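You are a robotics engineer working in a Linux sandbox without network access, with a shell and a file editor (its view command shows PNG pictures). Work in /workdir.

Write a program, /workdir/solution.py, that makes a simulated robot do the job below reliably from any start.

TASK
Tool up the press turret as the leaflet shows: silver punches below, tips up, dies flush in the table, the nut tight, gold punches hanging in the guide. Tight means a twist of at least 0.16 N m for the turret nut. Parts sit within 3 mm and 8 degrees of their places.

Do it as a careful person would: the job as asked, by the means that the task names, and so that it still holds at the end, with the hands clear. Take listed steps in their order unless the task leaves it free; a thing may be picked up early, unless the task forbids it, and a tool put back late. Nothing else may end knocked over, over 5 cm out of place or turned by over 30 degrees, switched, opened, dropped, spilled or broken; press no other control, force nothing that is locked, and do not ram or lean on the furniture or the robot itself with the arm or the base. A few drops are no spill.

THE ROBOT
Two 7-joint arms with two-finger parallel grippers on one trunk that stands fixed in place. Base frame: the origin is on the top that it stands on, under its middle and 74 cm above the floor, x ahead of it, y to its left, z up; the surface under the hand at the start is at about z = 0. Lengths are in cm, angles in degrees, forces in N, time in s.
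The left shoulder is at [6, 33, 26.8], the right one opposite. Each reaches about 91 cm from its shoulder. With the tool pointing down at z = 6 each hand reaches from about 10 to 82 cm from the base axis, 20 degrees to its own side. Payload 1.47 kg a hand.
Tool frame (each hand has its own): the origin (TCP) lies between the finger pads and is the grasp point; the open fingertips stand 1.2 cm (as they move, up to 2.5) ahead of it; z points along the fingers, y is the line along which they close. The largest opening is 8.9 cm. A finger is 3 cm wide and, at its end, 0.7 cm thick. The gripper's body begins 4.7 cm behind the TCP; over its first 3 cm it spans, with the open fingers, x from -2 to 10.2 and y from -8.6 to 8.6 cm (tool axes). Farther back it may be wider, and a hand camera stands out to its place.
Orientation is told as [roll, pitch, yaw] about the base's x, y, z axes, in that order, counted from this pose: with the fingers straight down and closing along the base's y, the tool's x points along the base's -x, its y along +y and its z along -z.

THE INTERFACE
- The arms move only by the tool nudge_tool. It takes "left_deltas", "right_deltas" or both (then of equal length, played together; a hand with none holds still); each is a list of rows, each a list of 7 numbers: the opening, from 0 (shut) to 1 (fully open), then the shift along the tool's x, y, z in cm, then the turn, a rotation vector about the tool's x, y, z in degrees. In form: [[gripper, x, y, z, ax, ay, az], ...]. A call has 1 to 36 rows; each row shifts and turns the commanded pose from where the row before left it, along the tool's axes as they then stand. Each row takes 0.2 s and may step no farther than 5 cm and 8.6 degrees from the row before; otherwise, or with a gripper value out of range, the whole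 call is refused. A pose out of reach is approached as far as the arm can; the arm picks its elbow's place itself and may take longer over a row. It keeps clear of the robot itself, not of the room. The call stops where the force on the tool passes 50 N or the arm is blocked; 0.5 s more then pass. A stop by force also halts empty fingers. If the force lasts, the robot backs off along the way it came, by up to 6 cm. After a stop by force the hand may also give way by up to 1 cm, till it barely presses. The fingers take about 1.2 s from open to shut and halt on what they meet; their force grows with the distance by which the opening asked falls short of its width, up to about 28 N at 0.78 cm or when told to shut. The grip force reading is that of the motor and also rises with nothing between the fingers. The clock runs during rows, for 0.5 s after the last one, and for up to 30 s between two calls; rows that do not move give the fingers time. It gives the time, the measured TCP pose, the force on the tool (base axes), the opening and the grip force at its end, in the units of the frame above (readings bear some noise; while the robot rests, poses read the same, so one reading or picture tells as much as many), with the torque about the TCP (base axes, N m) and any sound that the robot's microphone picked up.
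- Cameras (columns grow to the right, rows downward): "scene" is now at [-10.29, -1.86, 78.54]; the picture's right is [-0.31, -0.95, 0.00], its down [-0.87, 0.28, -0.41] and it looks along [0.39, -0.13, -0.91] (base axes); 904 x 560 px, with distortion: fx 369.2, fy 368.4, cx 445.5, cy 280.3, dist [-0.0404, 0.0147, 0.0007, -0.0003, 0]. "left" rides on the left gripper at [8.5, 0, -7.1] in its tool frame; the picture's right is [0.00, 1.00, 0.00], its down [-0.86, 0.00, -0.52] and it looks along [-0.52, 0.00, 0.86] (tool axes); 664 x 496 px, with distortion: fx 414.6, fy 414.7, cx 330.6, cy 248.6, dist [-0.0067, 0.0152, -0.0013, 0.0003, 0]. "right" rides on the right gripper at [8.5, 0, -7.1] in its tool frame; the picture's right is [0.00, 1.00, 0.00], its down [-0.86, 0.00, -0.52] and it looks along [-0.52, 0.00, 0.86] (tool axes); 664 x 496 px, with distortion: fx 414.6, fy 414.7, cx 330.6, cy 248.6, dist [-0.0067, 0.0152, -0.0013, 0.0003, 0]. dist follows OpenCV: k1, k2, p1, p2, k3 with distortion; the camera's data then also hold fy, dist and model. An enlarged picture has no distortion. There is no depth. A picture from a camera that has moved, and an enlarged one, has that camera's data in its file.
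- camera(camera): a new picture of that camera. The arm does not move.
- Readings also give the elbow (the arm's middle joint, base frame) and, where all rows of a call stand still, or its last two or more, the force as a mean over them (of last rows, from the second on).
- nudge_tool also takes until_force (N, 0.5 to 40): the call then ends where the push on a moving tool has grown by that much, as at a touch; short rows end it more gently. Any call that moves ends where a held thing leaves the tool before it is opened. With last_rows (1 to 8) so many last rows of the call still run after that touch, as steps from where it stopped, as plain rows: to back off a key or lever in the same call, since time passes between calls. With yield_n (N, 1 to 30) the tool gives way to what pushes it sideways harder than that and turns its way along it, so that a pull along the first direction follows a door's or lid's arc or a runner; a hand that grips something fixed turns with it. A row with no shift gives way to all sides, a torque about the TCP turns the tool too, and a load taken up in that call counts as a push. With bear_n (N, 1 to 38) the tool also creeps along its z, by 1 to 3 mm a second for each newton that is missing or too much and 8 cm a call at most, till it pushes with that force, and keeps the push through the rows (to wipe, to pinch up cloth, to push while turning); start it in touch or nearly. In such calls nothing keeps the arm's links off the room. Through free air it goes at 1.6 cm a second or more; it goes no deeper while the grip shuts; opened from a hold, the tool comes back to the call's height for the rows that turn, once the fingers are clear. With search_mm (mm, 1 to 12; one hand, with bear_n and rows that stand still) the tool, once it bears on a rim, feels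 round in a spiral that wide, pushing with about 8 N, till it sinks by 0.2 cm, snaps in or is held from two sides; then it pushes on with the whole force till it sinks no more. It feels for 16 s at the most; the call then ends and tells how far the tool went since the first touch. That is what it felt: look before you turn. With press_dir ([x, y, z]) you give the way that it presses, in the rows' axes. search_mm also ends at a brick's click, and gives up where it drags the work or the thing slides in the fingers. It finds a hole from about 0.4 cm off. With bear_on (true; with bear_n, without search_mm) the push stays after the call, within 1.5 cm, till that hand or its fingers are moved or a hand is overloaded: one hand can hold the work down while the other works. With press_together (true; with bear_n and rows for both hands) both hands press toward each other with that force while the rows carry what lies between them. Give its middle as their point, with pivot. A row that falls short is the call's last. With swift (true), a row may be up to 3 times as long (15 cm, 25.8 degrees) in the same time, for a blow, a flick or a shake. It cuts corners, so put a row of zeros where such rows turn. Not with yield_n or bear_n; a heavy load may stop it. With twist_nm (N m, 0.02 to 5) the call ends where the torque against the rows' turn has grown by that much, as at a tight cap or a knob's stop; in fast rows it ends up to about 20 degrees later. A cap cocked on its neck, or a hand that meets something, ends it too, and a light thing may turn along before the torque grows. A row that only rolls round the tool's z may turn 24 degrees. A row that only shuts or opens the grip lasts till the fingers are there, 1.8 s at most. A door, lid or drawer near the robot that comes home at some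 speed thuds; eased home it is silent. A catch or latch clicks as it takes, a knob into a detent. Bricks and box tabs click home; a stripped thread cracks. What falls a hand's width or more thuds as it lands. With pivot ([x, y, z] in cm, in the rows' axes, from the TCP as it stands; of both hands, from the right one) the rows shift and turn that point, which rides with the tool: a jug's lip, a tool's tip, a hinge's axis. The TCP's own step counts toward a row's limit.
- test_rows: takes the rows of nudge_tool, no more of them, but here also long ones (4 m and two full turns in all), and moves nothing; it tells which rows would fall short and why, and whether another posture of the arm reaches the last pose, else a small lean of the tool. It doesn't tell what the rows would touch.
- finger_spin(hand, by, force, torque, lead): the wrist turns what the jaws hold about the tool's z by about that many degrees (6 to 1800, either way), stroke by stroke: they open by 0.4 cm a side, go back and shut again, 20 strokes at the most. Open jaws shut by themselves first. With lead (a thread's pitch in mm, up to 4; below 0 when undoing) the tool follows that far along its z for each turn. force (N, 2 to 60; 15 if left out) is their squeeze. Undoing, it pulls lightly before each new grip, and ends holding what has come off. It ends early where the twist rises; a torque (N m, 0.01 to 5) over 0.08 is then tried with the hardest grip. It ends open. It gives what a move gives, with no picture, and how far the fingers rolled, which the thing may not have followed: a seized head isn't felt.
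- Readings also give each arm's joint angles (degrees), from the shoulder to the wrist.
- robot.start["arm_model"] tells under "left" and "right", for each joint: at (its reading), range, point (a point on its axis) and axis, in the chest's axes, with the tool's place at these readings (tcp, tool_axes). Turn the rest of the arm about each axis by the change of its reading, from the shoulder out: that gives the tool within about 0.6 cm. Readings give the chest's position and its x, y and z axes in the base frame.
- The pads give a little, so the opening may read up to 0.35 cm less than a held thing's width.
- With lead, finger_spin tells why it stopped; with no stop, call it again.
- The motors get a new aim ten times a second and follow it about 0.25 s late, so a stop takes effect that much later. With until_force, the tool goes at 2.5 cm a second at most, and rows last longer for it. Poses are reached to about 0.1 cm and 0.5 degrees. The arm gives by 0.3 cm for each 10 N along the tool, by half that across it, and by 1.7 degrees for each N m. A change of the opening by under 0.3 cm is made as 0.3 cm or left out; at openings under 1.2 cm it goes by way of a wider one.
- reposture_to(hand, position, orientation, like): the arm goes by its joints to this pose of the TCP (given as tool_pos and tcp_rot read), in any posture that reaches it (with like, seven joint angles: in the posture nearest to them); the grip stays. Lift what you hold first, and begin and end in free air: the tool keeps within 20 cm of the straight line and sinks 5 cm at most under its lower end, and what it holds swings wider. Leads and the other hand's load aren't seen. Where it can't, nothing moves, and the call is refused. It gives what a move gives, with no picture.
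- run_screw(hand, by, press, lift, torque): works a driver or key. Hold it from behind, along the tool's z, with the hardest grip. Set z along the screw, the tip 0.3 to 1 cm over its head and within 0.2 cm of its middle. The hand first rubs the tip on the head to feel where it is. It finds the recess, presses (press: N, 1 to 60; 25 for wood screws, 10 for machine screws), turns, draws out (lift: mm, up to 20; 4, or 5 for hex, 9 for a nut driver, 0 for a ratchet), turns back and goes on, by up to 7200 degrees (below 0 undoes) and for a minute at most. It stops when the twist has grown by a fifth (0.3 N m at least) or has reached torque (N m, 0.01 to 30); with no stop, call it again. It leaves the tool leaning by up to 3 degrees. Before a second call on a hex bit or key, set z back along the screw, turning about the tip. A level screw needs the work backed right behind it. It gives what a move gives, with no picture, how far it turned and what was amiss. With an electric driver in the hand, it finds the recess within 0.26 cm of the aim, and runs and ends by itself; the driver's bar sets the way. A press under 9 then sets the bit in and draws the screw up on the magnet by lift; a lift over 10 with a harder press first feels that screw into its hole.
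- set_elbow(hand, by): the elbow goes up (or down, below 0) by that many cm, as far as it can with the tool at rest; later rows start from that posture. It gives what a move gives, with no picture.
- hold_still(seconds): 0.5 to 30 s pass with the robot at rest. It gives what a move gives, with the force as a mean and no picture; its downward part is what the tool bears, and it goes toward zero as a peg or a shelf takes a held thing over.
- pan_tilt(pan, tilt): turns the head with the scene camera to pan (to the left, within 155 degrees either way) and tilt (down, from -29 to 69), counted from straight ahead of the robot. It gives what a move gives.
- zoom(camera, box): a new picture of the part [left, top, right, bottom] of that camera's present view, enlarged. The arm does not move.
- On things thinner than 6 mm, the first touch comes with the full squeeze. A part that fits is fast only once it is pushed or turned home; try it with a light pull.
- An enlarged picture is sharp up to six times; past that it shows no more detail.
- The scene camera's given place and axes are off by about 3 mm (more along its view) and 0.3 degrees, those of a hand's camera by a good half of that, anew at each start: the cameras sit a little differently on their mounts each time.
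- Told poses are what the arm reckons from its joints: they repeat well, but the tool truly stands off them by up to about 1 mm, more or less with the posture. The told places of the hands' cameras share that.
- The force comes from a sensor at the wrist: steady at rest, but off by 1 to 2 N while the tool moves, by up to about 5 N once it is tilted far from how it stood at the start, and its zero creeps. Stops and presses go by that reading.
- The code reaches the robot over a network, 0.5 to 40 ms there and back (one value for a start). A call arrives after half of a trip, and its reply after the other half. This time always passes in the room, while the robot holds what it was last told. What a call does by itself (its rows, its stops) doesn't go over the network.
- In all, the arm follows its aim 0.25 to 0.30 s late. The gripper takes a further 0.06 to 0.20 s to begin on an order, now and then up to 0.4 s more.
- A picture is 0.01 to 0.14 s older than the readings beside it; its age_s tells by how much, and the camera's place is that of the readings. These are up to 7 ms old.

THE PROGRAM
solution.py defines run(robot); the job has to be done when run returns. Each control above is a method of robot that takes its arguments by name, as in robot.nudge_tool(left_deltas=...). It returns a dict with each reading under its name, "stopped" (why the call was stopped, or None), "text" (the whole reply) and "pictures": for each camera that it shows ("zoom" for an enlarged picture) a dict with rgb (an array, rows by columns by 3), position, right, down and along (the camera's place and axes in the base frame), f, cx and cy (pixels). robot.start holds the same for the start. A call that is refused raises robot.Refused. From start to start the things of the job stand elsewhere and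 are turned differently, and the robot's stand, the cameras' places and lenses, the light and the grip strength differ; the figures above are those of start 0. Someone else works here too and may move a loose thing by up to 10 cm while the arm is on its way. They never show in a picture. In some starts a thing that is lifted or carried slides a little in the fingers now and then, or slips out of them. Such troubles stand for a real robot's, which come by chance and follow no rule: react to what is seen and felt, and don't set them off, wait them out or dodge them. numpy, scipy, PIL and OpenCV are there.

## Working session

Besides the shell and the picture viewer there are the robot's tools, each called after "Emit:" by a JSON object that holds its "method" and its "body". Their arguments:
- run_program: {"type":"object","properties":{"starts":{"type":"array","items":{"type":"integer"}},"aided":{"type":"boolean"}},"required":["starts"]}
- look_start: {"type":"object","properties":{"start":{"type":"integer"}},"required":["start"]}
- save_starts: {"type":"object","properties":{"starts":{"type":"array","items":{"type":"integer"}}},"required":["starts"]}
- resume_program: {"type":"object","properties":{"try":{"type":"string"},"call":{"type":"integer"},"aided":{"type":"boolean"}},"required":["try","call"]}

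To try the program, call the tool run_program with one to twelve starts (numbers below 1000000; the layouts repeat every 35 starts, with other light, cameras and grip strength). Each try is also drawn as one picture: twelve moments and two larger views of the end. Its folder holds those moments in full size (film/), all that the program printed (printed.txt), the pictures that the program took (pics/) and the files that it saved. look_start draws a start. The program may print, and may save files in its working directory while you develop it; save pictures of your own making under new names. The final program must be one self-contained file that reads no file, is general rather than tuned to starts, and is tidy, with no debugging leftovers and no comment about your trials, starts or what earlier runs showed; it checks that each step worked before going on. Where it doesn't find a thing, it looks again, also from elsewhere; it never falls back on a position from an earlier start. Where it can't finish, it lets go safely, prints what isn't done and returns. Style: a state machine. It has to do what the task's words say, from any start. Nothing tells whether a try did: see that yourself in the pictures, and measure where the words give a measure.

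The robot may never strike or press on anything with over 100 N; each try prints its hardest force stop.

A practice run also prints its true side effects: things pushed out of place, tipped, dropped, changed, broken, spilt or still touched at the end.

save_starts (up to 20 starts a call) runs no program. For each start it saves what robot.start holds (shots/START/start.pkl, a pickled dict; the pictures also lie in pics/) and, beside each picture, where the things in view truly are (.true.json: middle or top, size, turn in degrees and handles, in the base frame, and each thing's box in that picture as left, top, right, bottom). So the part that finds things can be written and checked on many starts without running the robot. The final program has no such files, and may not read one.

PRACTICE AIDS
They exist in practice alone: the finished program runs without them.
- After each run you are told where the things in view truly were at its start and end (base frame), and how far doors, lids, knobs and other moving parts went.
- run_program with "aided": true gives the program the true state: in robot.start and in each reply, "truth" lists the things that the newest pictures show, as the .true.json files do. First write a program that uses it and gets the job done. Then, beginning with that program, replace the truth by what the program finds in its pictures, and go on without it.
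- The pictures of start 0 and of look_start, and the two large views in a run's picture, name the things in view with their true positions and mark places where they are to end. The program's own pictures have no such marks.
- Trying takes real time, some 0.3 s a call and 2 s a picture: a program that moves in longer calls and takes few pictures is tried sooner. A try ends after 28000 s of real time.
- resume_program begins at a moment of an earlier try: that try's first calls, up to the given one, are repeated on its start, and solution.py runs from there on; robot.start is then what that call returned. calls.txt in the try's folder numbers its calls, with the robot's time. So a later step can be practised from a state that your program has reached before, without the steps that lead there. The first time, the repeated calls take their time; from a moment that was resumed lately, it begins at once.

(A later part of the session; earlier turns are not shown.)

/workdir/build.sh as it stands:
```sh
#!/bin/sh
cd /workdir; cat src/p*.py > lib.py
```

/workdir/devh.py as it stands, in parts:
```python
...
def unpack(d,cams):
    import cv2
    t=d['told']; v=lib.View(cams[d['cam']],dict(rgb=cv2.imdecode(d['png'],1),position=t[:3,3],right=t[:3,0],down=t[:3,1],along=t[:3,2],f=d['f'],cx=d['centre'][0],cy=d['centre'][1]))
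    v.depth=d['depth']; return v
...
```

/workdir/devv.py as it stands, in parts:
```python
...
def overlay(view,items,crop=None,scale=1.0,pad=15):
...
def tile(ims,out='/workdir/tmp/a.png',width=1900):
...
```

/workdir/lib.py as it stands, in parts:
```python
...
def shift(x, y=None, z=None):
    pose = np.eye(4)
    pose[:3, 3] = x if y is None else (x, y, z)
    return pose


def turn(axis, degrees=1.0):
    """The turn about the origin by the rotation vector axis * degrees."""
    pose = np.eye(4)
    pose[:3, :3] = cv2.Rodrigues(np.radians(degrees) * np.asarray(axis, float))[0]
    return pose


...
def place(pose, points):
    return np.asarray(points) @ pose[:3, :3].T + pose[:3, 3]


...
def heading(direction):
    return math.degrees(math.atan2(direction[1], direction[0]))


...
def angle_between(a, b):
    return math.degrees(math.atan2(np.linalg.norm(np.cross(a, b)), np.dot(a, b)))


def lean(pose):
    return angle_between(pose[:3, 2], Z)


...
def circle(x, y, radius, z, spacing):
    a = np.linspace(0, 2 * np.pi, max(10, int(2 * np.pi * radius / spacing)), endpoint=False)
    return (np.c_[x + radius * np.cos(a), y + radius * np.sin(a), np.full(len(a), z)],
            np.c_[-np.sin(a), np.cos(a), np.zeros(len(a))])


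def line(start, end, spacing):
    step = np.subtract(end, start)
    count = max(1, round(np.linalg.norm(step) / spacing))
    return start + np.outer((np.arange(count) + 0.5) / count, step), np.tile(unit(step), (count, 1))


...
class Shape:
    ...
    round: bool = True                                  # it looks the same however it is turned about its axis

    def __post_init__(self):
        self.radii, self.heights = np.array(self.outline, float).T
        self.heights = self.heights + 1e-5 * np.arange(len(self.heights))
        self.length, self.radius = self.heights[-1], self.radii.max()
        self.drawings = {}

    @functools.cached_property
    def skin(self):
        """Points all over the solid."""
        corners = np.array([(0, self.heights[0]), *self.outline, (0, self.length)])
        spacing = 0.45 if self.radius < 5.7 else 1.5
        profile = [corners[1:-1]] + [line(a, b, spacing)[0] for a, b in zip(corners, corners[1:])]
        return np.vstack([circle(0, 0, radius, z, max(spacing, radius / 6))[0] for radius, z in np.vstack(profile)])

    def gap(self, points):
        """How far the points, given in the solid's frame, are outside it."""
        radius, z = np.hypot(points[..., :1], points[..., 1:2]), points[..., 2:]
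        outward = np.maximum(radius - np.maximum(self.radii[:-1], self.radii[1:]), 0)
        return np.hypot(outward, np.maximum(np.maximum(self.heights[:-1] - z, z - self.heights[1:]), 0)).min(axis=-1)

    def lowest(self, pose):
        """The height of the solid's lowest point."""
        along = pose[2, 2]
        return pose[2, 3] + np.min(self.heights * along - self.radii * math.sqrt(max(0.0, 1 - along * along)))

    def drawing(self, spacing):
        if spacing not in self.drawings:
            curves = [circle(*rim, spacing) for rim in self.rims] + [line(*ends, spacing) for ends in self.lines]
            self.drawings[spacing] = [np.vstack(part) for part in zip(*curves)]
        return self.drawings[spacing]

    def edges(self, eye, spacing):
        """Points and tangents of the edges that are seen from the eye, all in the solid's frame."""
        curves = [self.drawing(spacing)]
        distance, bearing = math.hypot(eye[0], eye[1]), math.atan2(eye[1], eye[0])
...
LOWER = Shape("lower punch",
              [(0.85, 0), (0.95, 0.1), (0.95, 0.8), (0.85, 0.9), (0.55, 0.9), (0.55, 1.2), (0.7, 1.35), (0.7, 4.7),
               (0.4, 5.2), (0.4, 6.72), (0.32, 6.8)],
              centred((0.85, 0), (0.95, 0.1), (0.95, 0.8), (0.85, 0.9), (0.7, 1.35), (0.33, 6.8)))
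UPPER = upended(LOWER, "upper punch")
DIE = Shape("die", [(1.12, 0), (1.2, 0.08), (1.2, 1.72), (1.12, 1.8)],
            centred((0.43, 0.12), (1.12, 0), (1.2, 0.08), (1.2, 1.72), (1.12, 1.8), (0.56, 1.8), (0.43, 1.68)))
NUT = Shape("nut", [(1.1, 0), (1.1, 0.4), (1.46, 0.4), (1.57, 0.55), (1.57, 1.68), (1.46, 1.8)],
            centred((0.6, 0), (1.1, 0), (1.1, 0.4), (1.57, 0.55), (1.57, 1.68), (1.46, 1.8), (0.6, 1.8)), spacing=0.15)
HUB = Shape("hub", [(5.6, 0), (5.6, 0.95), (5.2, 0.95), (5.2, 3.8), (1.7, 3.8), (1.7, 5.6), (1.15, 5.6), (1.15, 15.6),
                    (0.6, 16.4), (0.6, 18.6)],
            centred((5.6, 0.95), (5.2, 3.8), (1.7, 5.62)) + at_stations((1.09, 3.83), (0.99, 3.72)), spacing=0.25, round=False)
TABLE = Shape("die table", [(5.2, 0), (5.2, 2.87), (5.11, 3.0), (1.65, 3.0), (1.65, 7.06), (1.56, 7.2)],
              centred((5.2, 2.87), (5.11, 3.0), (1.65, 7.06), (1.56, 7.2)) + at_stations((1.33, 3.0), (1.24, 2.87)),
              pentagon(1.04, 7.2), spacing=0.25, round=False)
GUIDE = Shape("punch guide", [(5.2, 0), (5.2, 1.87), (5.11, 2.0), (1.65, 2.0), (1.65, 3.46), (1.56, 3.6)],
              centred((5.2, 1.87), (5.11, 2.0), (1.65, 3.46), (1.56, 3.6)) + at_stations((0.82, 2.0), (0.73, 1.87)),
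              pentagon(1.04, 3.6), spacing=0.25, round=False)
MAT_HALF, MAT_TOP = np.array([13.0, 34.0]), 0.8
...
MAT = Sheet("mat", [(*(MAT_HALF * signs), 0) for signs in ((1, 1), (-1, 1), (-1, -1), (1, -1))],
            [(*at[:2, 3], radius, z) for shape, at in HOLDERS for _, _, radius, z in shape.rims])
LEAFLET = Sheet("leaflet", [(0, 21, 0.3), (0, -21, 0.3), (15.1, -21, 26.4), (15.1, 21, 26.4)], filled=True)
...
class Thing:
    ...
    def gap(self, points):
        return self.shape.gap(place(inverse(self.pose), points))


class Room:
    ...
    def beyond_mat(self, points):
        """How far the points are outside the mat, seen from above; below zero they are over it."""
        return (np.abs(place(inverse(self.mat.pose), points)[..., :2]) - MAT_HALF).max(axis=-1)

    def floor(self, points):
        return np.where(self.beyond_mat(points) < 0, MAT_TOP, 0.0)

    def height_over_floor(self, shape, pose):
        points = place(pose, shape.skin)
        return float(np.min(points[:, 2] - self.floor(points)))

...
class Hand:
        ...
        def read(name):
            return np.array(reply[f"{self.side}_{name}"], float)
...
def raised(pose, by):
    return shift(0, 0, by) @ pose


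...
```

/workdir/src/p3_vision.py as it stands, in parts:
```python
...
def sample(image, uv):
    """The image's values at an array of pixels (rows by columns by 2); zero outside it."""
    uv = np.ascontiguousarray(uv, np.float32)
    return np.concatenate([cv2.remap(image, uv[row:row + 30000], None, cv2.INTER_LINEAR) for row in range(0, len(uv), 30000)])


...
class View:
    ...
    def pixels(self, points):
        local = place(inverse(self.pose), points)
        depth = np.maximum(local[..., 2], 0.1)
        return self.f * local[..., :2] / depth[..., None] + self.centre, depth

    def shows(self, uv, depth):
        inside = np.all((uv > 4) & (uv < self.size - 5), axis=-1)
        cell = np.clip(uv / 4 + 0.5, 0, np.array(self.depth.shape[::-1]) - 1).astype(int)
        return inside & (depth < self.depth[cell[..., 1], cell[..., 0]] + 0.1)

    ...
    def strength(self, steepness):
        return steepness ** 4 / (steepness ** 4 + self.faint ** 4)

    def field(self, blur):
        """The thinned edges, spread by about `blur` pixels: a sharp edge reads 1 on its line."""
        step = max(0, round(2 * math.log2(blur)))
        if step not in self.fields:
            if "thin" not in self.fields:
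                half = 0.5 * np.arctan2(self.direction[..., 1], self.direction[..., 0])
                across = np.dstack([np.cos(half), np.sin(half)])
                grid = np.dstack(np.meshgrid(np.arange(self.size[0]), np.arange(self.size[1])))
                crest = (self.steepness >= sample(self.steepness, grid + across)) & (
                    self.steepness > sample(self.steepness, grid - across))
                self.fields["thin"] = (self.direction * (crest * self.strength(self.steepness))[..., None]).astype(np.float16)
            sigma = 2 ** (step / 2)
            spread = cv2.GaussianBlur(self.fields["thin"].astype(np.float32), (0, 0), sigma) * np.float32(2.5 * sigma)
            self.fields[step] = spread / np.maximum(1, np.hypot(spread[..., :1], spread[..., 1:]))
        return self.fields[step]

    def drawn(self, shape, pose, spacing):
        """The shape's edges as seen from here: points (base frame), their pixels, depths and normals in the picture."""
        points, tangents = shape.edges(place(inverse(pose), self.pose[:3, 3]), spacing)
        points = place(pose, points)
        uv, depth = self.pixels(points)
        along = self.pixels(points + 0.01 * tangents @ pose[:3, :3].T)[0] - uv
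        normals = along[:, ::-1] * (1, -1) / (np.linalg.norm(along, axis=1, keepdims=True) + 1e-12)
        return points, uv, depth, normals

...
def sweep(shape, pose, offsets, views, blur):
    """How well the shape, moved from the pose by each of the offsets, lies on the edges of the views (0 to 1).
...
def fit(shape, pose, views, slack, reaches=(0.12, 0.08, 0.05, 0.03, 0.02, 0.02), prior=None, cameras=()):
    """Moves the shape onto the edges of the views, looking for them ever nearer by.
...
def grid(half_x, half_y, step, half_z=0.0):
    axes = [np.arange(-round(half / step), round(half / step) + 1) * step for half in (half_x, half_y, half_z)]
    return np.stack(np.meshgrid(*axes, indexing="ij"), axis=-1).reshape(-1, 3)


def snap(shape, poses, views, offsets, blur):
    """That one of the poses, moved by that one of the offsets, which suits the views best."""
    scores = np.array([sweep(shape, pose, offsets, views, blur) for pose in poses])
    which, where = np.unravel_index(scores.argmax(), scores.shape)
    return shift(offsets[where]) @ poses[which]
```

Emit:
{"method": "run_program", "body": {"starts": [0,4,13,28,17,22]}}

```text
start 0: the program ran to its end; ended at 92 s after 88 calls; force stops 0; side effects: none; picture: runs/015_start0/film.png
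truly, at the start (base frame, cm): die table middle [39.3, -22.8, 4.4], turned 17.0 degrees; punch guide middle [37.1, -38.9, 2.6], turned 101.0 degrees; lower punch middle [33.9, -7.7, 4.2], turned -122.0 degrees; turret die middle [22.1, 7.2, 1.7], turned -91.0 degrees; lower punch middle [25.8, 2.7, 4.2], turned 146.0 degrees; turret die middle [41.7, -4.9, 1.7], turned -114.0 degrees; upper punch middle [27.3, -30.2, 4.2], turned -99.0 degrees; lower punch middle [41.0, 1.1, 4.2], turned 87.0 degrees; turret die middle [38.3, 5.6, 1.7], turned -100.0 degrees; upper punch middle [25.3, -24.0, 4.2], turned 151.0 degrees; lower punch middle [24.8, 13.5, 4.2], turned 149.0 degrees; turret die middle [35.0, 9.9, 1.7], turned 101.0 degrees; upper punch middle [28.9, -25.4, 4.2], turned 79.0 degrees; lower punch middle [8.3, 21.3, 3.4], turned -80.0 degrees; turret die middle [44.0, 14.7, 1.3], turned -81.0 degrees; turret nut middle [45.1, -12.8, 1.5], turned -98.0 degrees
truly, at the end (base frame, cm): die table middle [39.3, -22.8, 4.4], turned 17.0 degrees; punch guide middle [37.1, -38.9, 2.6], turned 101.0 degrees; lower punch middle [33.9, -7.7, 4.2], turned -122.0 degrees; turret die middle [22.1, 7.2, 1.7], turned -91.0 degrees; upper punch middle [22.3, -34.2, 4.2], turned 126.0 degrees; lower punch middle [25.8, 2.7, 4.2], turned 146.0 degrees; turret die middle [41.7, -4.9, 1.7], turned -114.0 degrees; upper punch middle [27.3, -30.2, 4.2], turned -99.0 degrees; lower punch middle [41.0, 1.1, 4.2], turned 87.0 degrees; turret die middle [38.3, 5.6, 1.7], turned -100.0 degrees; upper punch middle [25.3, -24.0, 4.2], turned 151.0 degrees; lower punch middle [24.8, 13.5, 4.2], turned 149.0 degrees; turret die middle [35.0, 9.9, 1.7], turned 101.0 degrees; upper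 punch middle [28.9, -25.4, 4.2], turned 79.0 degrees; lower punch middle [8.3, 21.3, 3.4], turned -80.0 degrees; turret die middle [44.0, 14.7, 1.3], turned -81.0 degrees

start 4: the program ran to its end; ended at 93 s after 88 calls; force stops 0; side effects: none; picture: runs/015_start4/film.png
truly, at the start (base frame, cm): die table middle [39.1, -23.3, 4.4], turned -80.0 degrees; punch guide middle [37.4, -40.2, 2.6], turned -90.0 degrees; lower punch middle [32.2, -2.7, 4.2], turned -169.0 degrees; turret die middle [20.1, 3.7, 1.7], turned 111.0 degrees; upper punch middle [20.4, -22.1, 4.2], turned 163.0 degrees; lower punch middle [25.1, -0.5, 4.2], turned 50.0 degrees; turret die middle [36.5, 18.2, 1.7], turned -121.0 degrees; upper punch middle [20.2, -26.7, 4.2], turned -45.0 degrees; lower punch middle [47.5, 17.5, 0.8], turned -88.0 degrees; turret die middle [39.4, 11.8, 1.7], turned 93.0 degrees; upper punch middle [19.7, -31.2, 4.2], turned 170.0 degrees; lower punch middle [23.4, 10.0, 4.2], turned -19.0 degrees; turret die middle [42.2, -6.6, 1.7], turned 29.0 degrees; lower punch middle [22.3, 18.7, 4.2], turned -43.0 degrees; turret die middle [42.4, 7.0, 1.7], turned -115.0 degrees; turret nut middle [36.5, -9.9, 1.7], turned 52.0 degrees
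truly, at the end (base frame, cm): die table middle [39.1, -23.3, 4.4], turned -80.0 degrees; punch guide middle [37.4, -40.2, 2.6], turned -90.0 degrees; lower punch middle [32.2, -2.7, 4.2], turned -169.0 degrees; turret die middle [20.1, 3.7, 1.7], turned 111.0 degrees; upper punch middle [20.4, -22.1, 4.2], turned 163.0 degrees; lower punch middle [25.1, -0.5, 4.2], turned 50.0 degrees; turret die middle [36.5, 18.2, 1.7], turned -121.0 degrees; upper punch middle [20.2, -26.7, 4.2], turned -45.0 degrees; lower punch middle [47.5, 17.5, 0.8], turned -88.0 degrees; turret die middle [39.4, 11.8, 1.7], turned 93.0 degrees; upper punch middle [19.7, -31.2, 4.2], turned 170.0 degrees; lower punch middle [23.4, 10.0, 4.2], turned -19.0 degrees; turret die middle [42.2, -6.6, 1.7], turned 29.0 degrees; upper punch middle [24.1, -36.1, 4.2], turned -49.0 degrees; lower punch middle [22.3, 18.7, 4.2], turned -43.0 degrees; turret die middle [42.4, 7.0, 1.7], turned -115.0 degrees

start 13: the program ran to its end; ended at 95 s after 88 calls; force stops 0; side effects: none; picture: runs/015_start13/film.png
truly, at the start (base frame, cm): die table middle [37.4, 3.5, 4.4], turned -90.0 degrees; punch guide middle [37.4, -10.2, 2.6], turned -90.0 degrees; lower punch middle [19.6, 0.5, 4.2], turned -97.0 degrees; turret die middle [41.9, 30.5, 1.7], turned -55.0 degrees; upper punch middle [35.5, 24.2, 4.2], turned 172.0 degrees; lower punch middle [27.1, 24.9, 4.2], turned 174.0 degrees; turret die middle [45.4, 35.6, 1.2], turned -93.0 degrees; upper punch middle [24.9, 4.9, 4.2], turned -4.0 degrees; lower punch middle [35.6, 33.6, 4.2], turned -36.0 degrees; upper punch middle [25.3, -3.3, 4.2], turned -157.0 degrees; lower punch middle [39.1, 25.3, 4.2],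 turned -101.0 degrees; turret die middle [45.4, 43.5, 1.2], turned 87.0 degrees; upper punch middle [28.8, -8.5, 4.2], turned -90.0 degrees; turret die middle [26.5, 44.0, 1.7], turned 48.0 degrees; upper punch middle [24.9, -20.3, 0.8], turned -23.0 degrees; turret nut middle [40.0, 14.5, 1.7], turned -35.0 degrees
truly, at the end (base frame, cm): die table middle [37.4, 3.5, 4.4], turned -90.0 degrees; punch guide middle [37.4, -10.2, 2.6], turned -90.0 degrees; lower punch middle [19.6, 0.5, 4.2], turned -97.0 degrees; turret die middle [41.9, 30.5, 1.7], turned -55.0 degrees; upper punch middle [35.5, 24.2, 4.2], turned 172.0 degrees; lower punch middle [27.1, 24.9, 4.2], turned 174.0 degrees; turret die middle [45.4, 35.6, 1.2], turned -93.0 degrees; upper punch middle [24.9, 4.9, 4.2], turned -4.0 degrees; lower punch middle [35.6, 33.6, 4.2], turned -36.0 degrees; upper punch middle [25.3, -3.3, 4.2], turned -157.0 degrees; lower punch middle [39.1, 25.3, 4.2], turned -101.0 degrees; turret die middle [45.4, 43.5, 1.2], turned 87.0 degrees; upper punch middle [28.8, -8.5, 4.2], turned -90.0 degrees; turret die middle [26.5, 44.0, 1.7], turned 48.0 degrees; upper punch middle [24.9, -20.3, 0.8], turned -23.0 degrees; turret nut middle [40.0, 14.5, 1.7], turned -35.0 degrees

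start 28: the program ran to its end; ended at 95 s after 88 calls; force stops 0; side effects: none; picture: runs/015_start28/film.png
truly, at the start (base frame, cm): die table middle [40.2, 5.7, 4.4], turned 146.0 degrees; punch guide middle [37.9, -16.4, 2.6], turned 179.0 degrees; lower punch middle [33.5, 29.5, 4.2], turned -78.0 degrees; turret die middle [45.1, 19.2, 1.2], turned -93.0 degrees; upper punch middle [19.5, 3.8, 4.2], turned 177.0 degrees; lower punch middle [36.0, 23.9, 4.2], turned -92.0 degrees; turret die middle [37.0, 34.7, 1.7], turned 48.0 degrees; upper punch middle [31.9, -8.8, 4.2], turned 97.0 degrees; lower punch middle [46.3, 32.5, 1.5], turned 55.0 degrees; turret die middle [41.5, 46.6, 1.7], turned -84.0 degrees; upper punch middle [24.2, 4.2, 4.2], turned -73.0 degrees; turret die middle [35.8, 43.2, 1.7], turned 25.0 degrees; upper punch middle [23.5, -0.5, 4.2], turned -78.0 degrees; upper punch middle [25.6, -11.2, 4.2], turned -93.0 degrees; turret nut middle [37.0, 18.2, 1.7], turned 34.0 degrees; turret leaflet middle [58.5, 17.0, 13.3], turned -90.0 degrees
truly, at the end (base frame, cm): die table middle [40.2, 5.7, 4.4], turned 146.0 degrees; punch guide middle [37.9, -16.4, 2.6], turned 179.0 degrees; lower punch middle [33.5, 29.5, 4.2], turned -78.0 degrees; turret die middle [45.1, 19.2, 1.2], turned -93.0 degrees; upper punch middle [19.5, 3.8, 4.2], turned 177.0 degrees; lower punch middle [36.0, 23.9, 4.2], turned -92.0 degrees; turret die middle [37.0, 34.7, 1.7], turned 48.0 degrees; upper punch middle [31.9, -8.8, 4.2], turned 97.0 degrees; lower punch middle [46.3, 32.5, 1.5], turned 55.0 degrees; turret die middle [41.5, 46.6, 1.7], turned -84.0 degrees; upper punch middle [24.2, 4.2, 4.2], turned -73.0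 degrees; turret die middle [35.8, 43.2, 1.7], turned 25.0 degrees; upper punch middle [23.5, -0.5, 4.2], turned -78.0 degrees; upper punch middle [25.6, -11.2, 4.2], turned -93.0 degrees; turret nut middle [37.0, 18.2, 1.7], turned 34.0 degrees; film roll middle [15.0, -70.0, 17.0], turned 180.0 degrees

start 17: the program ran to its end; ended at 95 s after 88 calls; force stops 0; side effects: none; picture: runs/015_start17/film.png
truly, at the start (base frame, cm): die table middle [37.6, -32.2, 4.4], turned 166.0 degrees; punch guide middle [36.7, -47.8, 2.5], turned 67.0 degrees; lower punch middle [25.0, -23.2, 4.2], turned 66.0 degrees; turret die middle [42.1, 14.4, 1.7], turned -155.0 degrees; upper punch middle [35.8, -12.6, 4.2], turned -116.0 degrees; lower punch middle [23.9, 1.1, 4.2], turned -25.0 degrees; turret die middle [42.9, -5.0, 1.7], turned 76.0 degrees; lower punch middle [22.0, 13.3, 4.2], turned -13.0 degrees; turret die middle [40.7, 7.9, 1.7], turned 52.0 degrees; upper punch middle [20.8, -21.1, 4.2], turned -178.0 degrees; lower punch middle [29.7, 9.6, 4.2], turned -2.0 degrees; turret die middle [38.3, -4.0, 1.7], turned -36.0 degrees; upper punch middle [35.5, -18.1, 4.2], turned 85.0 degrees; lower punch middle [21.5, 18.6, 4.2], turned 157.0 degrees; turret die middle [23.4, 6.1, 1.7], turned 126.0 degrees; turret nut middle [42.6, -12.9, 1.7], turned -148.0 degrees
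truly, at the end (base frame, cm): die table middle [37.6, -32.2, 4.4], turned 166.0 degrees; punch guide middle [36.7, -47.8, 2.5], turned 67.0 degrees; lower punch middle [25.0, -23.2, 4.2], turned 66.0 degrees; turret die middle [42.1, 14.4, 1.7], turned -155.0 degrees; upper punch middle [35.8, -12.6, 4.2], turned -116.0 degrees; lower punch middle [23.9, 1.1, 4.2], turned -25.0 degrees; turret die middle [42.9, -5.0, 1.7], turned 76.0 degrees; upper punch middle [24.8, -37.7, 4.2], turned -64.0 degrees; lower punch middle [22.0, 13.3, 4.2], turned -13.0 degrees; turret die middle [40.7, 7.9, 1.7], turned 52.0 degrees; upper punch middle [20.8, -21.1, 4.2], turned -178.0 degrees; lower punch middle [29.7, 9.6, 4.2], turned -2.0 degrees; turret die middle [38.3, -4.0, 1.7], turned -36.0 degrees; upper punch middle [35.5, -18.1, 4.2], turned 85.0 degrees; lower punch middle [21.5, 18.6, 4.2], turned 157.0 degrees; turret die middle [23.4, 6.1, 1.7], turned 126.0 degrees

start 22: the program ran to its end; ended at 95 s after 88 calls; force stops 0; side effects: none; picture: runs/015_start22/film.png
truly, at the start (base frame, cm): die table middle [37.4, -26.5, 4.4], turned -90.0 degrees; punch guide middle [37.4, -40.2, 2.6], turned -90.0 degrees; lower punch middle [27.1, -4.2, 4.2], turned 16.0 degrees; turret die middle [42.7, -2.0, 1.7], turned 176.0 degrees; upper punch middle [24.1, -27.8, 4.2], turned -116.0 degrees; lower punch middle [26.3, 1.6, 4.2], turned -90.0 degrees; turret die middle [45.1, 20.8, 1.2], turned 109.0 degrees; upper punch middle [34.9, -18.1, 4.2], turned -118.0 degrees; lower punch middle [20.2, 10.9, 4.2], turned -2.0 degrees; turret die middle [42.8, 3.1, 1.7], turned 59.0 degrees; upper punch middle [24.2, -34.1, 4.2], turned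 -68.0 degrees; lower punch middle [36.7, 1.1, 4.2], turned -104.0 degrees; turret die middle [35.5, 7.9, 1.7], turned 176.0 degrees; upper punch middle [19.6, -26.4, 4.2], turned -76.0 degrees; lower punch middle [19.1, 16.4, 4.2], turned -165.0 degrees; turret die middle [19.1, 4.6, 1.7], turned -65.0 degrees
truly, at the end (base frame, cm): die table middle [37.4, -26.5, 4.4], turned -90.0 degrees; punch guide middle [37.4, -40.2, 2.6], turned -90.0 degrees; lower punch middle [27.1, -4.2, 4.2], turned 16.0 degrees; turret die middle [42.7, -2.0, 1.7], turned 176.0 degrees; upper punch middle [24.1, -27.8, 4.2], turned -116.0 degrees; lower punch middle [26.3, 1.6, 4.2], turned -90.0 degrees; turret die middle [45.1, 20.8, 1.2], turned 109.0 degrees; upper punch middle [34.9, -18.1, 4.2], turned -118.0 degrees; lower punch middle [20.2, 10.9, 4.2], turned -2.0 degrees; turret die middle [42.8, 3.1, 1.7], turned 59.0 degrees; upper punch middle [24.2, -34.1, 4.2], turned -68.0 degrees; lower punch middle [36.7, 1.1, 4.2], turned -104.0 degrees; turret die middle [35.5, 7.9, 1.7], turned 176.0 degrees; upper punch middle [19.6, -26.4, 4.2], turned -76.0 degrees; lower punch middle [19.1, 16.4, 4.2], turned -165.0 degrees; turret die middle [19.1, 4.6, 1.7], turned -65.0 degrees
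```

```bash
cd /workdir; for d in runs/015*; do echo $d; grep -E "fit|test|nudge" $d/log.txt | cut -c1-110; tail -1 $d/log.txt; done
```

```text
runs/015_start0
      fit mat: [ 30.01 -13.74   0.8 ] lean 0.0 yaw 0.2 score 0.49 moved [-0.19 -0.14  0.  ]
      fit leaflet: [ 48.7  -16.99   0.01] lean 0.0 yaw 2.6 score 0.67 moved [ 0.09 -0.34  0.  ]
      fit hub: [ 25.92 -13.82   0.39] lean 0.1 yaw -89.9 score 0.85 moved [ 0.16 -0.09 -0.42]
      fit hub: [ 25.28 -13.02   0.8 ] lean 0.3 yaw -90.1 score 0.65 moved [-0.04 -0.1   0.  ]
      fit hub: [ 25.43 -13.     0.8 ] lean 0.2 yaw -90.0 score 0.68 moved [ 0.    0.02 -0.  ]
92.1 85.74042248725891 7.430206607
runs/015_start13
      fit mat: [30.05 16.38  0.8 ] lean 0.0 yaw -0.1 score 0.48 moved [-0.15 -0.42  0.  ]
      fit leaflet: [49.05 13.51  0.01] lean 0.0 yaw -1.4 score 0.83 moved [-0.2  -0.42  0.  ]
      fit hub: [25.92 16.55  0.42] lean 0.1 yaw -90.1 score 0.85 moved [ 0.12  0.18 -0.38]
      fit hub: [25.48 16.96  0.8 ] lean 0.2 yaw -90.5 score 0.66 moved [ 0.01 -0.04 -0.  ]
      fit hub: [25.48 17.06  0.8 ] lean 0.2 yaw -90.1 score 0.72 moved [-0.   -0.06  0.  ]
95.2 92.13907814025879 7.559002002
runs/015_start17
      fit mat: [ 30.22 -12.79   0.8 ] lean 0.0 yaw 0.5 score 0.41 moved [0.02 0.01 0.  ]
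      fit leaflet: [ 49.45 -15.54   0.  ] lean 0.0 yaw 1.8 score 0.37 moved [0.03 0.07 0.  ]
      fit hub: [ 25.8  -13.06   0.66] lean 0.0 yaw -89.8 score 0.85 moved [ 0.07 -0.02 -0.14]
      fit hub: [ 25.46 -13.11   0.8 ] lean 0.2 yaw -90.0 score 0.64 moved [-0.03 -0.04 -0.  ]
      fit hub: [ 25.39 -12.99   0.8 ] lean 0.3 yaw -89.9 score 0.71 moved [-0.07 -0.03 -0.  ]
94.3 86.3503167629242 7.310602679
runs/015_start22
      fit mat: [ 30.27 -13.26   0.81] lean 0.0 yaw 0.2 score 0.45 moved [ 0.07 -0.46  0.01]
      fit leaflet: [ 49.39 -18.34   0.01] lean 0.0 yaw -0.8 score 0.46 moved [-0.08  0.25  0.01]
      fit hub: [ 26.22 -13.32   0.45] lean 0.1 yaw -89.9 score 0.84 moved [ 0.19 -0.06 -0.36]
      fit hub: [ 25.39 -12.9    0.8 ] lean 0.3 yaw -90.2 score 0.70 moved [-0.07 -0.03 -0.  ]
      fit hub: [ 25.54 -12.96   0.8 ] lean 0.2 yaw -89.9 score 0.69 moved [-0.01  0.09  0.  ]
94.5 89.60853385925293 7.680372112
runs/015_start28
      fit mat: [30.02 17.33  0.81] lean 0.0 yaw -0.1 score 0.37 moved [-0.18 -0.27  0.01]
      fit leaflet: [49.43 17.46  0.01] lean 0.0 yaw 0.0 score 0.79 moved [0.22 0.17 0.01]
      fit hub: [25.85 17.44  0.54] lean 0.1 yaw -90.0 score 0.85 moved [ 0.09  0.11 -0.27]
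      fit hub: [25.52 16.85  0.8 ] lean 0.2 yaw -90.3 score 0.68 moved [-0.03  0.02  0.  ]
      fit hub: [25.35 17.04  0.8 ] lean 0.4 yaw -89.9 score 0.67 moved [-0.03  0.04  0.  ]
95.2 88.40863299369812 7.367693915
runs/015_start4
      fit mat: [ 29.82 -13.4    0.8 ] lean 0.0 yaw -0.0 score 0.54 moved [-0.38  0.2   0.  ]
      fit leaflet: [ 48.62 -18.61   0.  ] lean 0.0 yaw 1.5 score 0.77 moved [0.2  0.19 0.  ]
      fit hub: [ 25.88 -13.42   0.11] lean 0.1 yaw -90.1 score 0.83 moved [ 0.3  -0.02 -0.69]
      fit hub: [ 25.48 -12.99   0.8 ] lean 0.3 yaw -89.9 score 0.63 moved [ 0.06 -0.02  0.  ]
      fit hub: [ 25.37 -12.89   0.8 ] lean 0.4 yaw -90.0 score 0.70 moved [ 0.04  0.1  -0.  ]
92.5 84.72697019577026 7.569452147
```

```bash
cd /workdir; cat lst.py; cat >> src/p8_find.py <<'E'
def tint(thing, views):
    """How much redder than blue, and how much redder than green, the thing looks (-1 to 1)."""
    shape, colours = thing.shape, []
    wide = shape.radius > 5
    inside = np.vstack([circle(0, 0, 2.1, 2.0, 0.5)[0]] if wide else
                       [circle(0, 0, 0.6 * np.interp(z, shape.heights, shape.radii), z, 1.0)[0]
                        for z in np.linspace(0.3, shape.length - 0.3, 8)])
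    for view in views:
        uv, depth = view.pixels(place(thing.pose, inside))
        shown = view.shows(uv, depth)
        if shown.any():
            colours.append(sample(view.rgb, uv[None, shown])[0])
    if not colours:
        return 0.0, 0.0
    red, green, blue = np.vstack(colours).T + 12.0
    return float(np.percentile((red - blue) / (red + blue), 65)), float(np.median((red - green) / (red + green)))


def has_its_colour(thing, views):
    warm, red = tint(thing, views)
    return (warm > 0.13) == (thing.shape in (UPPER, NUT, GUIDE)) and (red > 0.17) == (thing.shape is GUIDE)


def resting(shape, tilt, yaw):
    """The shape leaning by the tilt towards the yaw, with its middle over the origin and its lowest point at z = 0."""
    pose = turn(Z, yaw) @ turn(Y, tilt) @ shift(0, 0, -shape.length / 2)
    return raised(pose, -shape.lowest(pose))


def ways_to_rest(shape, upright):
    """The poses in which a part may be found: the usual ones, or all the others."""
    if not shape.round:
        return [resting(shape, 0, yaw) for yaw in range(0, 72, 12)] if upright else [
            resting(shape, 9, yaw) @ turn(Z, spin) for yaw in range(0, 360, 90) for spin in range(0, 72, 12)]
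    if upright:
        return [resting(shape, 0, 0)]
    tilts = {LOWER: (92,), UPPER: (88,), DIE: (30, 90), NUT: (28, 90, 152)}[shape]
    return [resting(shape, 180, 0)] * (shape is not DIE) + [
        resting(shape, tilt, yaw) for tilt in tilts for yaw in range(0, 360, 45 if abs(tilt - 90) > 10 else
                                                                     10 if shape.length > 3 else 20)]


def busy_places(room, views, step, things):
    """The places on the floor over which the views show edges, and that none of the things takes up."""
    places = place(room.mat.pose, grid(MAT_HALF[0] + 20, MAT_HALF[1] + 26, step))
    places[:, 2] = room.floor(places)
    edges, seen = np.zeros((2, len(places)))
    for view in views:
        uv, depth = view.pixels(places + Z)
        shown = view.shows(uv, depth)
        edges += shown * (sample(view.busyness(view.f / view.pose[2, 3]), uv[None])[0] > 0.012)
        seen += shown
    places = places[edges > 0.6 * seen]
    for thing in things:
        places = places[thing.gap(places + 0.5 * Z) > 0.3]
    rim = places[np.abs(room.beyond_mat(places)) < 2.5]
    return np.vstack([places, rim * (1, 1, 0) + MAT_TOP / 2 * Z])


def overlap(one, other):
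    return np.linalg.norm(one.middle - other.middle) < 20 and bool(np.any(
        other.gap(place(one.pose, one.shape.skin[::3] * (0.6, 0.6, 0.9) + (0, 0, 0.05 * one.shape.length))) == 0))


def spot(room, views, wanted, upright):
    """Looks for the wanted parts {shape: how many}, apart from those that the room already knows."""
    known = [room.hub, *room.loose, *room.fitted, *room.robot_parts]
    sightings = []
    for shape in (shape for shape, count in wanted.items() if count > 0):
        step = 0.3 if upright and shape.round else 0.45
        places = busy_places(room, views, step, known)
        poses = ways_to_rest(shape, upright)
        scores = np.array([sweep(shape, pose, places, views, 0.55 * step) for pose in poses])
        for _ in range(wanted[shape] + (9 if shape.round else 1)):
            which, where = np.unravel_index(scores.argmax(), scores.shape)
            pose = shift(places[where]) @ poses[which]
            scores[:, np.linalg.norm(places[:, :2] - places[where, :2], axis=1) < 0.5] = -1
            scores[np.array([angle_between(other[:3, 2], pose[:3, 2]) < 50 for other in poses])[:, None]
                   & (np.linalg.norm(places[:, :2] - places[where, :2], axis=1) < 1.5)] = -1
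            tilting = 1 if upright and shape.round else 8
            seen = fit(shape, pose, views, (0.3, 0.3, 0.2 if upright else 0.3, tilting, tilting, 6),
                       reaches=(0.3, 0.2, 0.15, 0.1, 0.07, 0.05, 0.05))
            sightings.append((seen.score, Thing(shape, seen.pose, 0.2)))
    return sorted(sightings, key=lambda sighting: -sighting[0])
E
python3 - <<'E'
s=open('/workdir/src/p3_vision.py').read()
a=s.index("    def field(self, blur):"); b=s.index("    def drawn(")
s=s[:a]+'''    @functools.cached_property
    def thinned(self):
        half = 0.5 * np.arctan2(self.direction[..., 1], self.direction[..., 0])
        across = np.dstack([np.cos(half), np.sin(half)])
        uv = np.dstack(np.meshgrid(np.arange(self.size[0]), np.arange(self.size[1])))
        crest = (self.steepness >= sample(self.steepness, uv + across)) & (self.steepness > sample(self.steepness, uv - across))
        return self.direction * (crest * self.strength(self.steepness))[..., None]

    def field(self, blur):
        """The thinned edges, spread by about `blur` pixels: a sharp edge reads 1 on its line."""
        sigma = 2 ** (max(0, round(2 * math.log2(blur))) / 2)
        if sigma not in self.fields:
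            spread = cv2.GaussianBlur(self.thinned, (0, 0), sigma) * np.float32(2.5 * sigma)
            self.fields = {sigma: spread / np.maximum(1, np.hypot(spread[..., :1], spread[..., 1:]))}
        return self.fields[sigma]

    def busyness(self, blur):
        """The share of the pixels round each pixel that lie on an edge."""
        return cv2.GaussianBlur(np.hypot(self.thinned[..., 0], self.thinned[..., 1]), (0, 0), blur)

'''+s[b:]
open('/workdir/src/p3_vision.py','w').write(s)
E
./build.sh; cat > det.py <<'E'
from devh import *; from lib import *; from devv import *; import glob,json,sys
NAMES={'lower punch':LOWER,'upper punch':UPPER,'turret die':DIE,'turret nut':NUT,'die table':TABLE,'punch guide':GUIDE}
def truth(n):
    out={}
    for f in glob.glob(f'/workdir/shots/{n%35}/pics/*.true.json'):
        d=json.load(open(f))
        for t in (d if isinstance(d,list) else d.get('things',d)):
            if t['name'] in NAMES: out[tuple(t['centre'])]=(NAMES[t['name']],np.array(t['centre']),t['tilt'])
    return list(out.values())
def load(d):
    S=pickle.load(open(d+'/S.pkl','rb')); views=[unpack(v,S['cams']) for v in S['views'] if v['cam']!='scene']
    room=Room([(6,33,0),(6,-33,0)]); room.mat=Thing(MAT,S['mat']); room.hub=Thing(HUB,S['hub']); room.leaflet=Thing(LEAFLET,S['leaflet'],1)
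    return room,views
def match(t,T):
    m=[x for x in T if x[0] is t.shape and np.linalg.norm(x[1]-t.middle)<1]
    return (f'TRUE err {np.linalg.norm(m[0][1]-t.middle):.2f} tilt {m[0][2]}' if m else '')
if __name__=='__main__':
  for d in sys.argv[1:]:
    room,views=load(d); T=truth(int(d.split('start')[1]))
    m=fit(MAT,room.mat.pose,views,(1,1,.01,.01,.01,1),reaches=(.8,.5,.3,.2,.1,.05)); room.mat.pose=m.pose
    l=fit(LEAFLET,room.leaflet.pose,views,(.7,.7,.01,.01,.01,1),reaches=(.6,.4,.3,.2,.1))
    print(d,m.pose[:3,3],m.score,heading(m.pose[:3,0]),l.pose[:3,3]-room.leaflet.pose[:3,3],l.score)
    t=time.time(); print(len(busy_places(room,views,.3,[room.hub])),time.time()-t)
    t=time.time(); S=spot(room,views,{LOWER:5,UPPER:5,DIE:5,NUT:1,TABLE:1,GUIDE:1},True); print(time.time()-t)
    for s,t in S[:32]: print(f'{s:.2f} {t.shape.name:12s} {t.middle} lean {lean(t.pose):.0f} h {room.height_over_floor(t.shape,t.pose):.2f} tint {np.array(tint(t,views))} {match(t,T)}')
E
python3 det.py runs/015_start0
```

```text
import json,pickle,sys
for s in map(int,sys.argv[1:]):
    T={}
    for c in ('scene','left','right'):
        for t in json.load(open(f'shots/{s}/pics/000_{c}.true.json'))['things']:
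            if 'centre' not in t or 'size' not in t: print('ODD',t); continue
            T[(t['name'],tuple(t['centre']))]=t
    st=pickle.load(open(f'shots/{s}/start.pkl','rb'))
    print('==',s,st['left_tool_pos'],st['right_tool_pos'],st['head pan, tilt'],st['chest position'], len(T))
    for k in sorted(T):
        t=T[k]; print('  ',t['name'],t['centre'],t['yaw'],t['tilt'],t['foot_top_z'],{a:b for a,b in t.items() if a not in('name','centre','size','yaw','tilt','foot_top_z','box')} or '')
runs/015_start0 [ 29.77 -13.02   0.83] 0.6382486445846417 -0.05079983306737703 [ 0.17  0.24 -0.01] 0.7526412232230525Traceback (most recent call last):
  File "/workdir/det.py", line 23, in <module>
    t=time.time(); print(len(busy_places(room,views,.3,[room.hub])),time.time()-t)
                             ~~~~~~~~~~~^^^^^^^^^^^^^^^^^^^^^^^^^^
  File "/workdir/lib.py", line 978, in busy_places
    edges += shown * (sample(view.busyness(view.f / view.pose[2, 3]), uv[None])[0] > 0.012)
                      ~~~~~~^^^^^^^^^^^^^^^^^^^^^^^^^^^^^^^^^^^^^^^^^^^^^^^^^^^
  File "/workdir/lib.py", line 247, in sample
    return np.concatenate([cv2.remap(image, uv[row:row + 30000], None, cv2.INTER_LINEAR) for row in range(0, len(uv), 30000)])
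                           ~~~~~~~~~^^^^^^^^^^^^^^^^^^^^^^^^^^^^^^^^^^^^^^^^^^^^^^^^^^^^
cv2.error: OpenCV(4.12.0) /io/opencv/modules/imgproc/src/imgwarp.cpp:1713: error: (-215:Assertion failed) dst.cols < SHRT_MAX && dst.rows < SHRT_MAX && src.cols < SHRT_MAX && src.rows < SHRT_MAX in function 'remap'
```

```bash
cd /workdir; sed -i 's/uv\[None\])\[0\] > 0.012/uv[:, None])[:, 0] > 0.012/' src/p8_find.py; ./build.sh; python3 det.py runs/015_start0
```

```text
runs/015_start0 [ 29.77 -13.02   0.83] 0.6382486445846417 -0.05079983306737703 [ 0.17  0.24 -0.01] 0.7526412232230525
75141 0.6039066314697266
48.84326124191284
0.67 punch guide  [ 36.88 -38.95   2.65] lean 0 h 0.01 tint [0.32 0.31] TRUE err 0.23 tilt 0
0.64 die          [21.89  7.23  1.9 ] lean 0 h 0.20 tint [-0.09 -0.02] TRUE err 0.29 tilt 0
0.64 die          [34.8   9.93  1.73] lean 0 h 0.02 tint [-0.07 -0.01] TRUE err 0.21 tilt 0
0.62 die          [38.1   5.63  1.79] lean 0 h 0.09 tint [-0.03 -0.01] TRUE err 0.23 tilt 0
0.61 die table    [ 39.1  -22.8    4.43] lean 0 h 0.00 tint [-0.  0.] TRUE err 0.21 tilt 0
0.59 die          [41.5  -4.88  1.74] lean 1 h 0.01 tint [-0.08 -0.01] TRUE err 0.21 tilt 0
0.58 upper punch  [ 22.06 -34.18   4.35] lean 1 h 0.15 tint [0.29 0.06] 
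0.57 lower punch  [24.57 13.53  4.4 ] lean 0 h 0.20 tint [-0.1  -0.03] TRUE err 0.30 tilt 0
0.56 upper punch  [ 28.66 -25.47   4.26] lean 1 h 0.06 tint [0.46 0.1 ] TRUE err 0.26 tilt 0
0.54 die          [28.66 17.47  2.3 ] lean 2 h 0.56 tint [-0.15 -0.03] 
0.52 upper punch  [ 25.06 -24.03   4.26] lean 1 h 0.06 tint [0.48 0.1 ] TRUE err 0.25 tilt 0
0.52 upper punch  [28.94 17.28  3.9 ] lean 1 h -0.31 tint [-0.16 -0.03] 
0.49 upper punch  [ 27.1  -30.2    4.22] lean 0 h 0.01 tint [0.46 0.1 ] TRUE err 0.20 tilt 0
0.46 lower punch  [28.9  17.25  4.28] lean 1 h 0.06 tint [-0.16 -0.03] 
0.44 die          [28.59 12.5   1.47] lean 1 h -0.26 tint [-0.15 -0.03] 
0.42 upper punch  [28.65 13.17  4.42] lean 1 h 0.21 tint [-0.15 -0.03] 
0.40 upper punch  [ 28.57 -43.57   4.33] lean 2 h 0.12 tint [-0.13 -0.03] 
0.40 lower punch  [ 28.56 -43.58   3.98] lean 1 h -0.24 tint [-0.12 -0.03] 
0.38 die          [28.6  -2.52  1.38] lean 3 h -0.39 tint [-0.16 -0.03] 
0.36 die          [28.54  2.58  1.37] lean 1 h -0.35 tint [-0.17 -0.04] 
0.35 nut          [28.48 17.26  1.44] lean 1 h -0.28 tint [-0.17 -0.05] 
0.34 die          [28.58  7.63  1.76] lean 1 h 0.04 tint [-0.17 -0.04] 
0.34 die table    [ 36.84 -38.93   3.48] lean 1 h -1.03 tint [0.31 0.29] 
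0.30 nut          [ 55.17 -31.29  -0.02] lean 2 h -0.95 tint [0.23 0.08] 
0.30 die          [ 28.48 -28.74   1.25] lean 3 h -0.51 tint [-0.18 -0.04] 
0.30 lower punch  [28.48 12.8   3.99] lean 2 h -0.23 tint [-0.15 -0.03] 
0.29 upper punch  [28.62  8.58  3.8 ] lean 1 h -0.41 tint [-0.19 -0.06] 
0.28 punch guide  [ 39.17 -22.88   3.1 ] lean 3 h 0.20 tint [-0.  0.] 
0.28 nut          [ 37.05 -39.11   2.16] lean 1 h 0.45 tint [0.34 0.29] 
0.28 nut          [28.92  7.4   1.78] lean 0 h 0.08 tint [-0.21 -0.06] 
0.28 nut          [28.48 12.45  2.07] lean 1 h 0.35 tint [-0.18 -0.05] 
0.26 lower punch  [28.83 -2.6   3.89] lean 1 h -0.32 tint [-0.17 -0.04] 
```

```bash
cd /workdir; cat > t11.py <<'E'
from det import *
d=sys.argv[1]; room,views=load(d); T=truth(int(d.split('start')[1])); ims=[]
for sh,c,tilt in T:
    if sh is not LOWER or tilt: continue
    p=snap(sh,[shift(c-3.4*Z)],views,grid(.5,.5,.1),.1); f=fit(sh,p,views,(.3,.3,.2,1,1,1),reaches=(.1,.07,.05,.05)); print(c,f.score,f.pose[:3,3],sweep(sh,f.pose,grid(0,0,1),views,.165))
    for v in views:
        uv,dd=v.pixels(c)
        if v.shows(uv,dd): 
            a=overlay(v,[(sh,f.pose)],True,2.5); b=overlay(v,[(sh,f.pose,(0,0,0))],True,2.5)
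            lo=np.maximum(uv-50,0).astype(int); ims+=[a,cv2.resize(v.rgb[lo[1]:lo[1]+100,lo[0]:lo[0]+100],None,fx=2.5,fy=2.5,interpolation=cv2.INTER_CUBIC)]
v=views[5]; ims+=[v.rgb,np.dstack([np.clip(np.hypot(*v.thinned.transpose(2,0,1))*255,0,255).astype(np.uint8)]*3)]; print([round(v.faint,2) for v in views])
tile(ims)
E
python3 t11.py runs/015_start0
```

```text
[33.9 -7.7  4.2] 0.5889348201458107 [33.68 -7.69  0.89] [0.74]
[25.8  2.7  4.2] 0.4537791185453556 [25.54  2.73  0.89] [0.59]
[41.   1.1  4.2] 0.5173349993975355 [40.79  1.13  0.98] [0.68]
[24.8 13.5  4.2] 0.5725427197301163 [24.57 13.54  0.99] [0.69]
[ 8.3 21.3  3.4] 0.4838482091505649 [ 8.05 21.34 -0.01] [0.68]
[1.32, 0.91, 0.73, 0.7, 1.46, 1.23, 0.77, 1.01, 1.26, 1.28, 0.82, 1.12, 0.95, 1.3, 0.7, 1.07]
```

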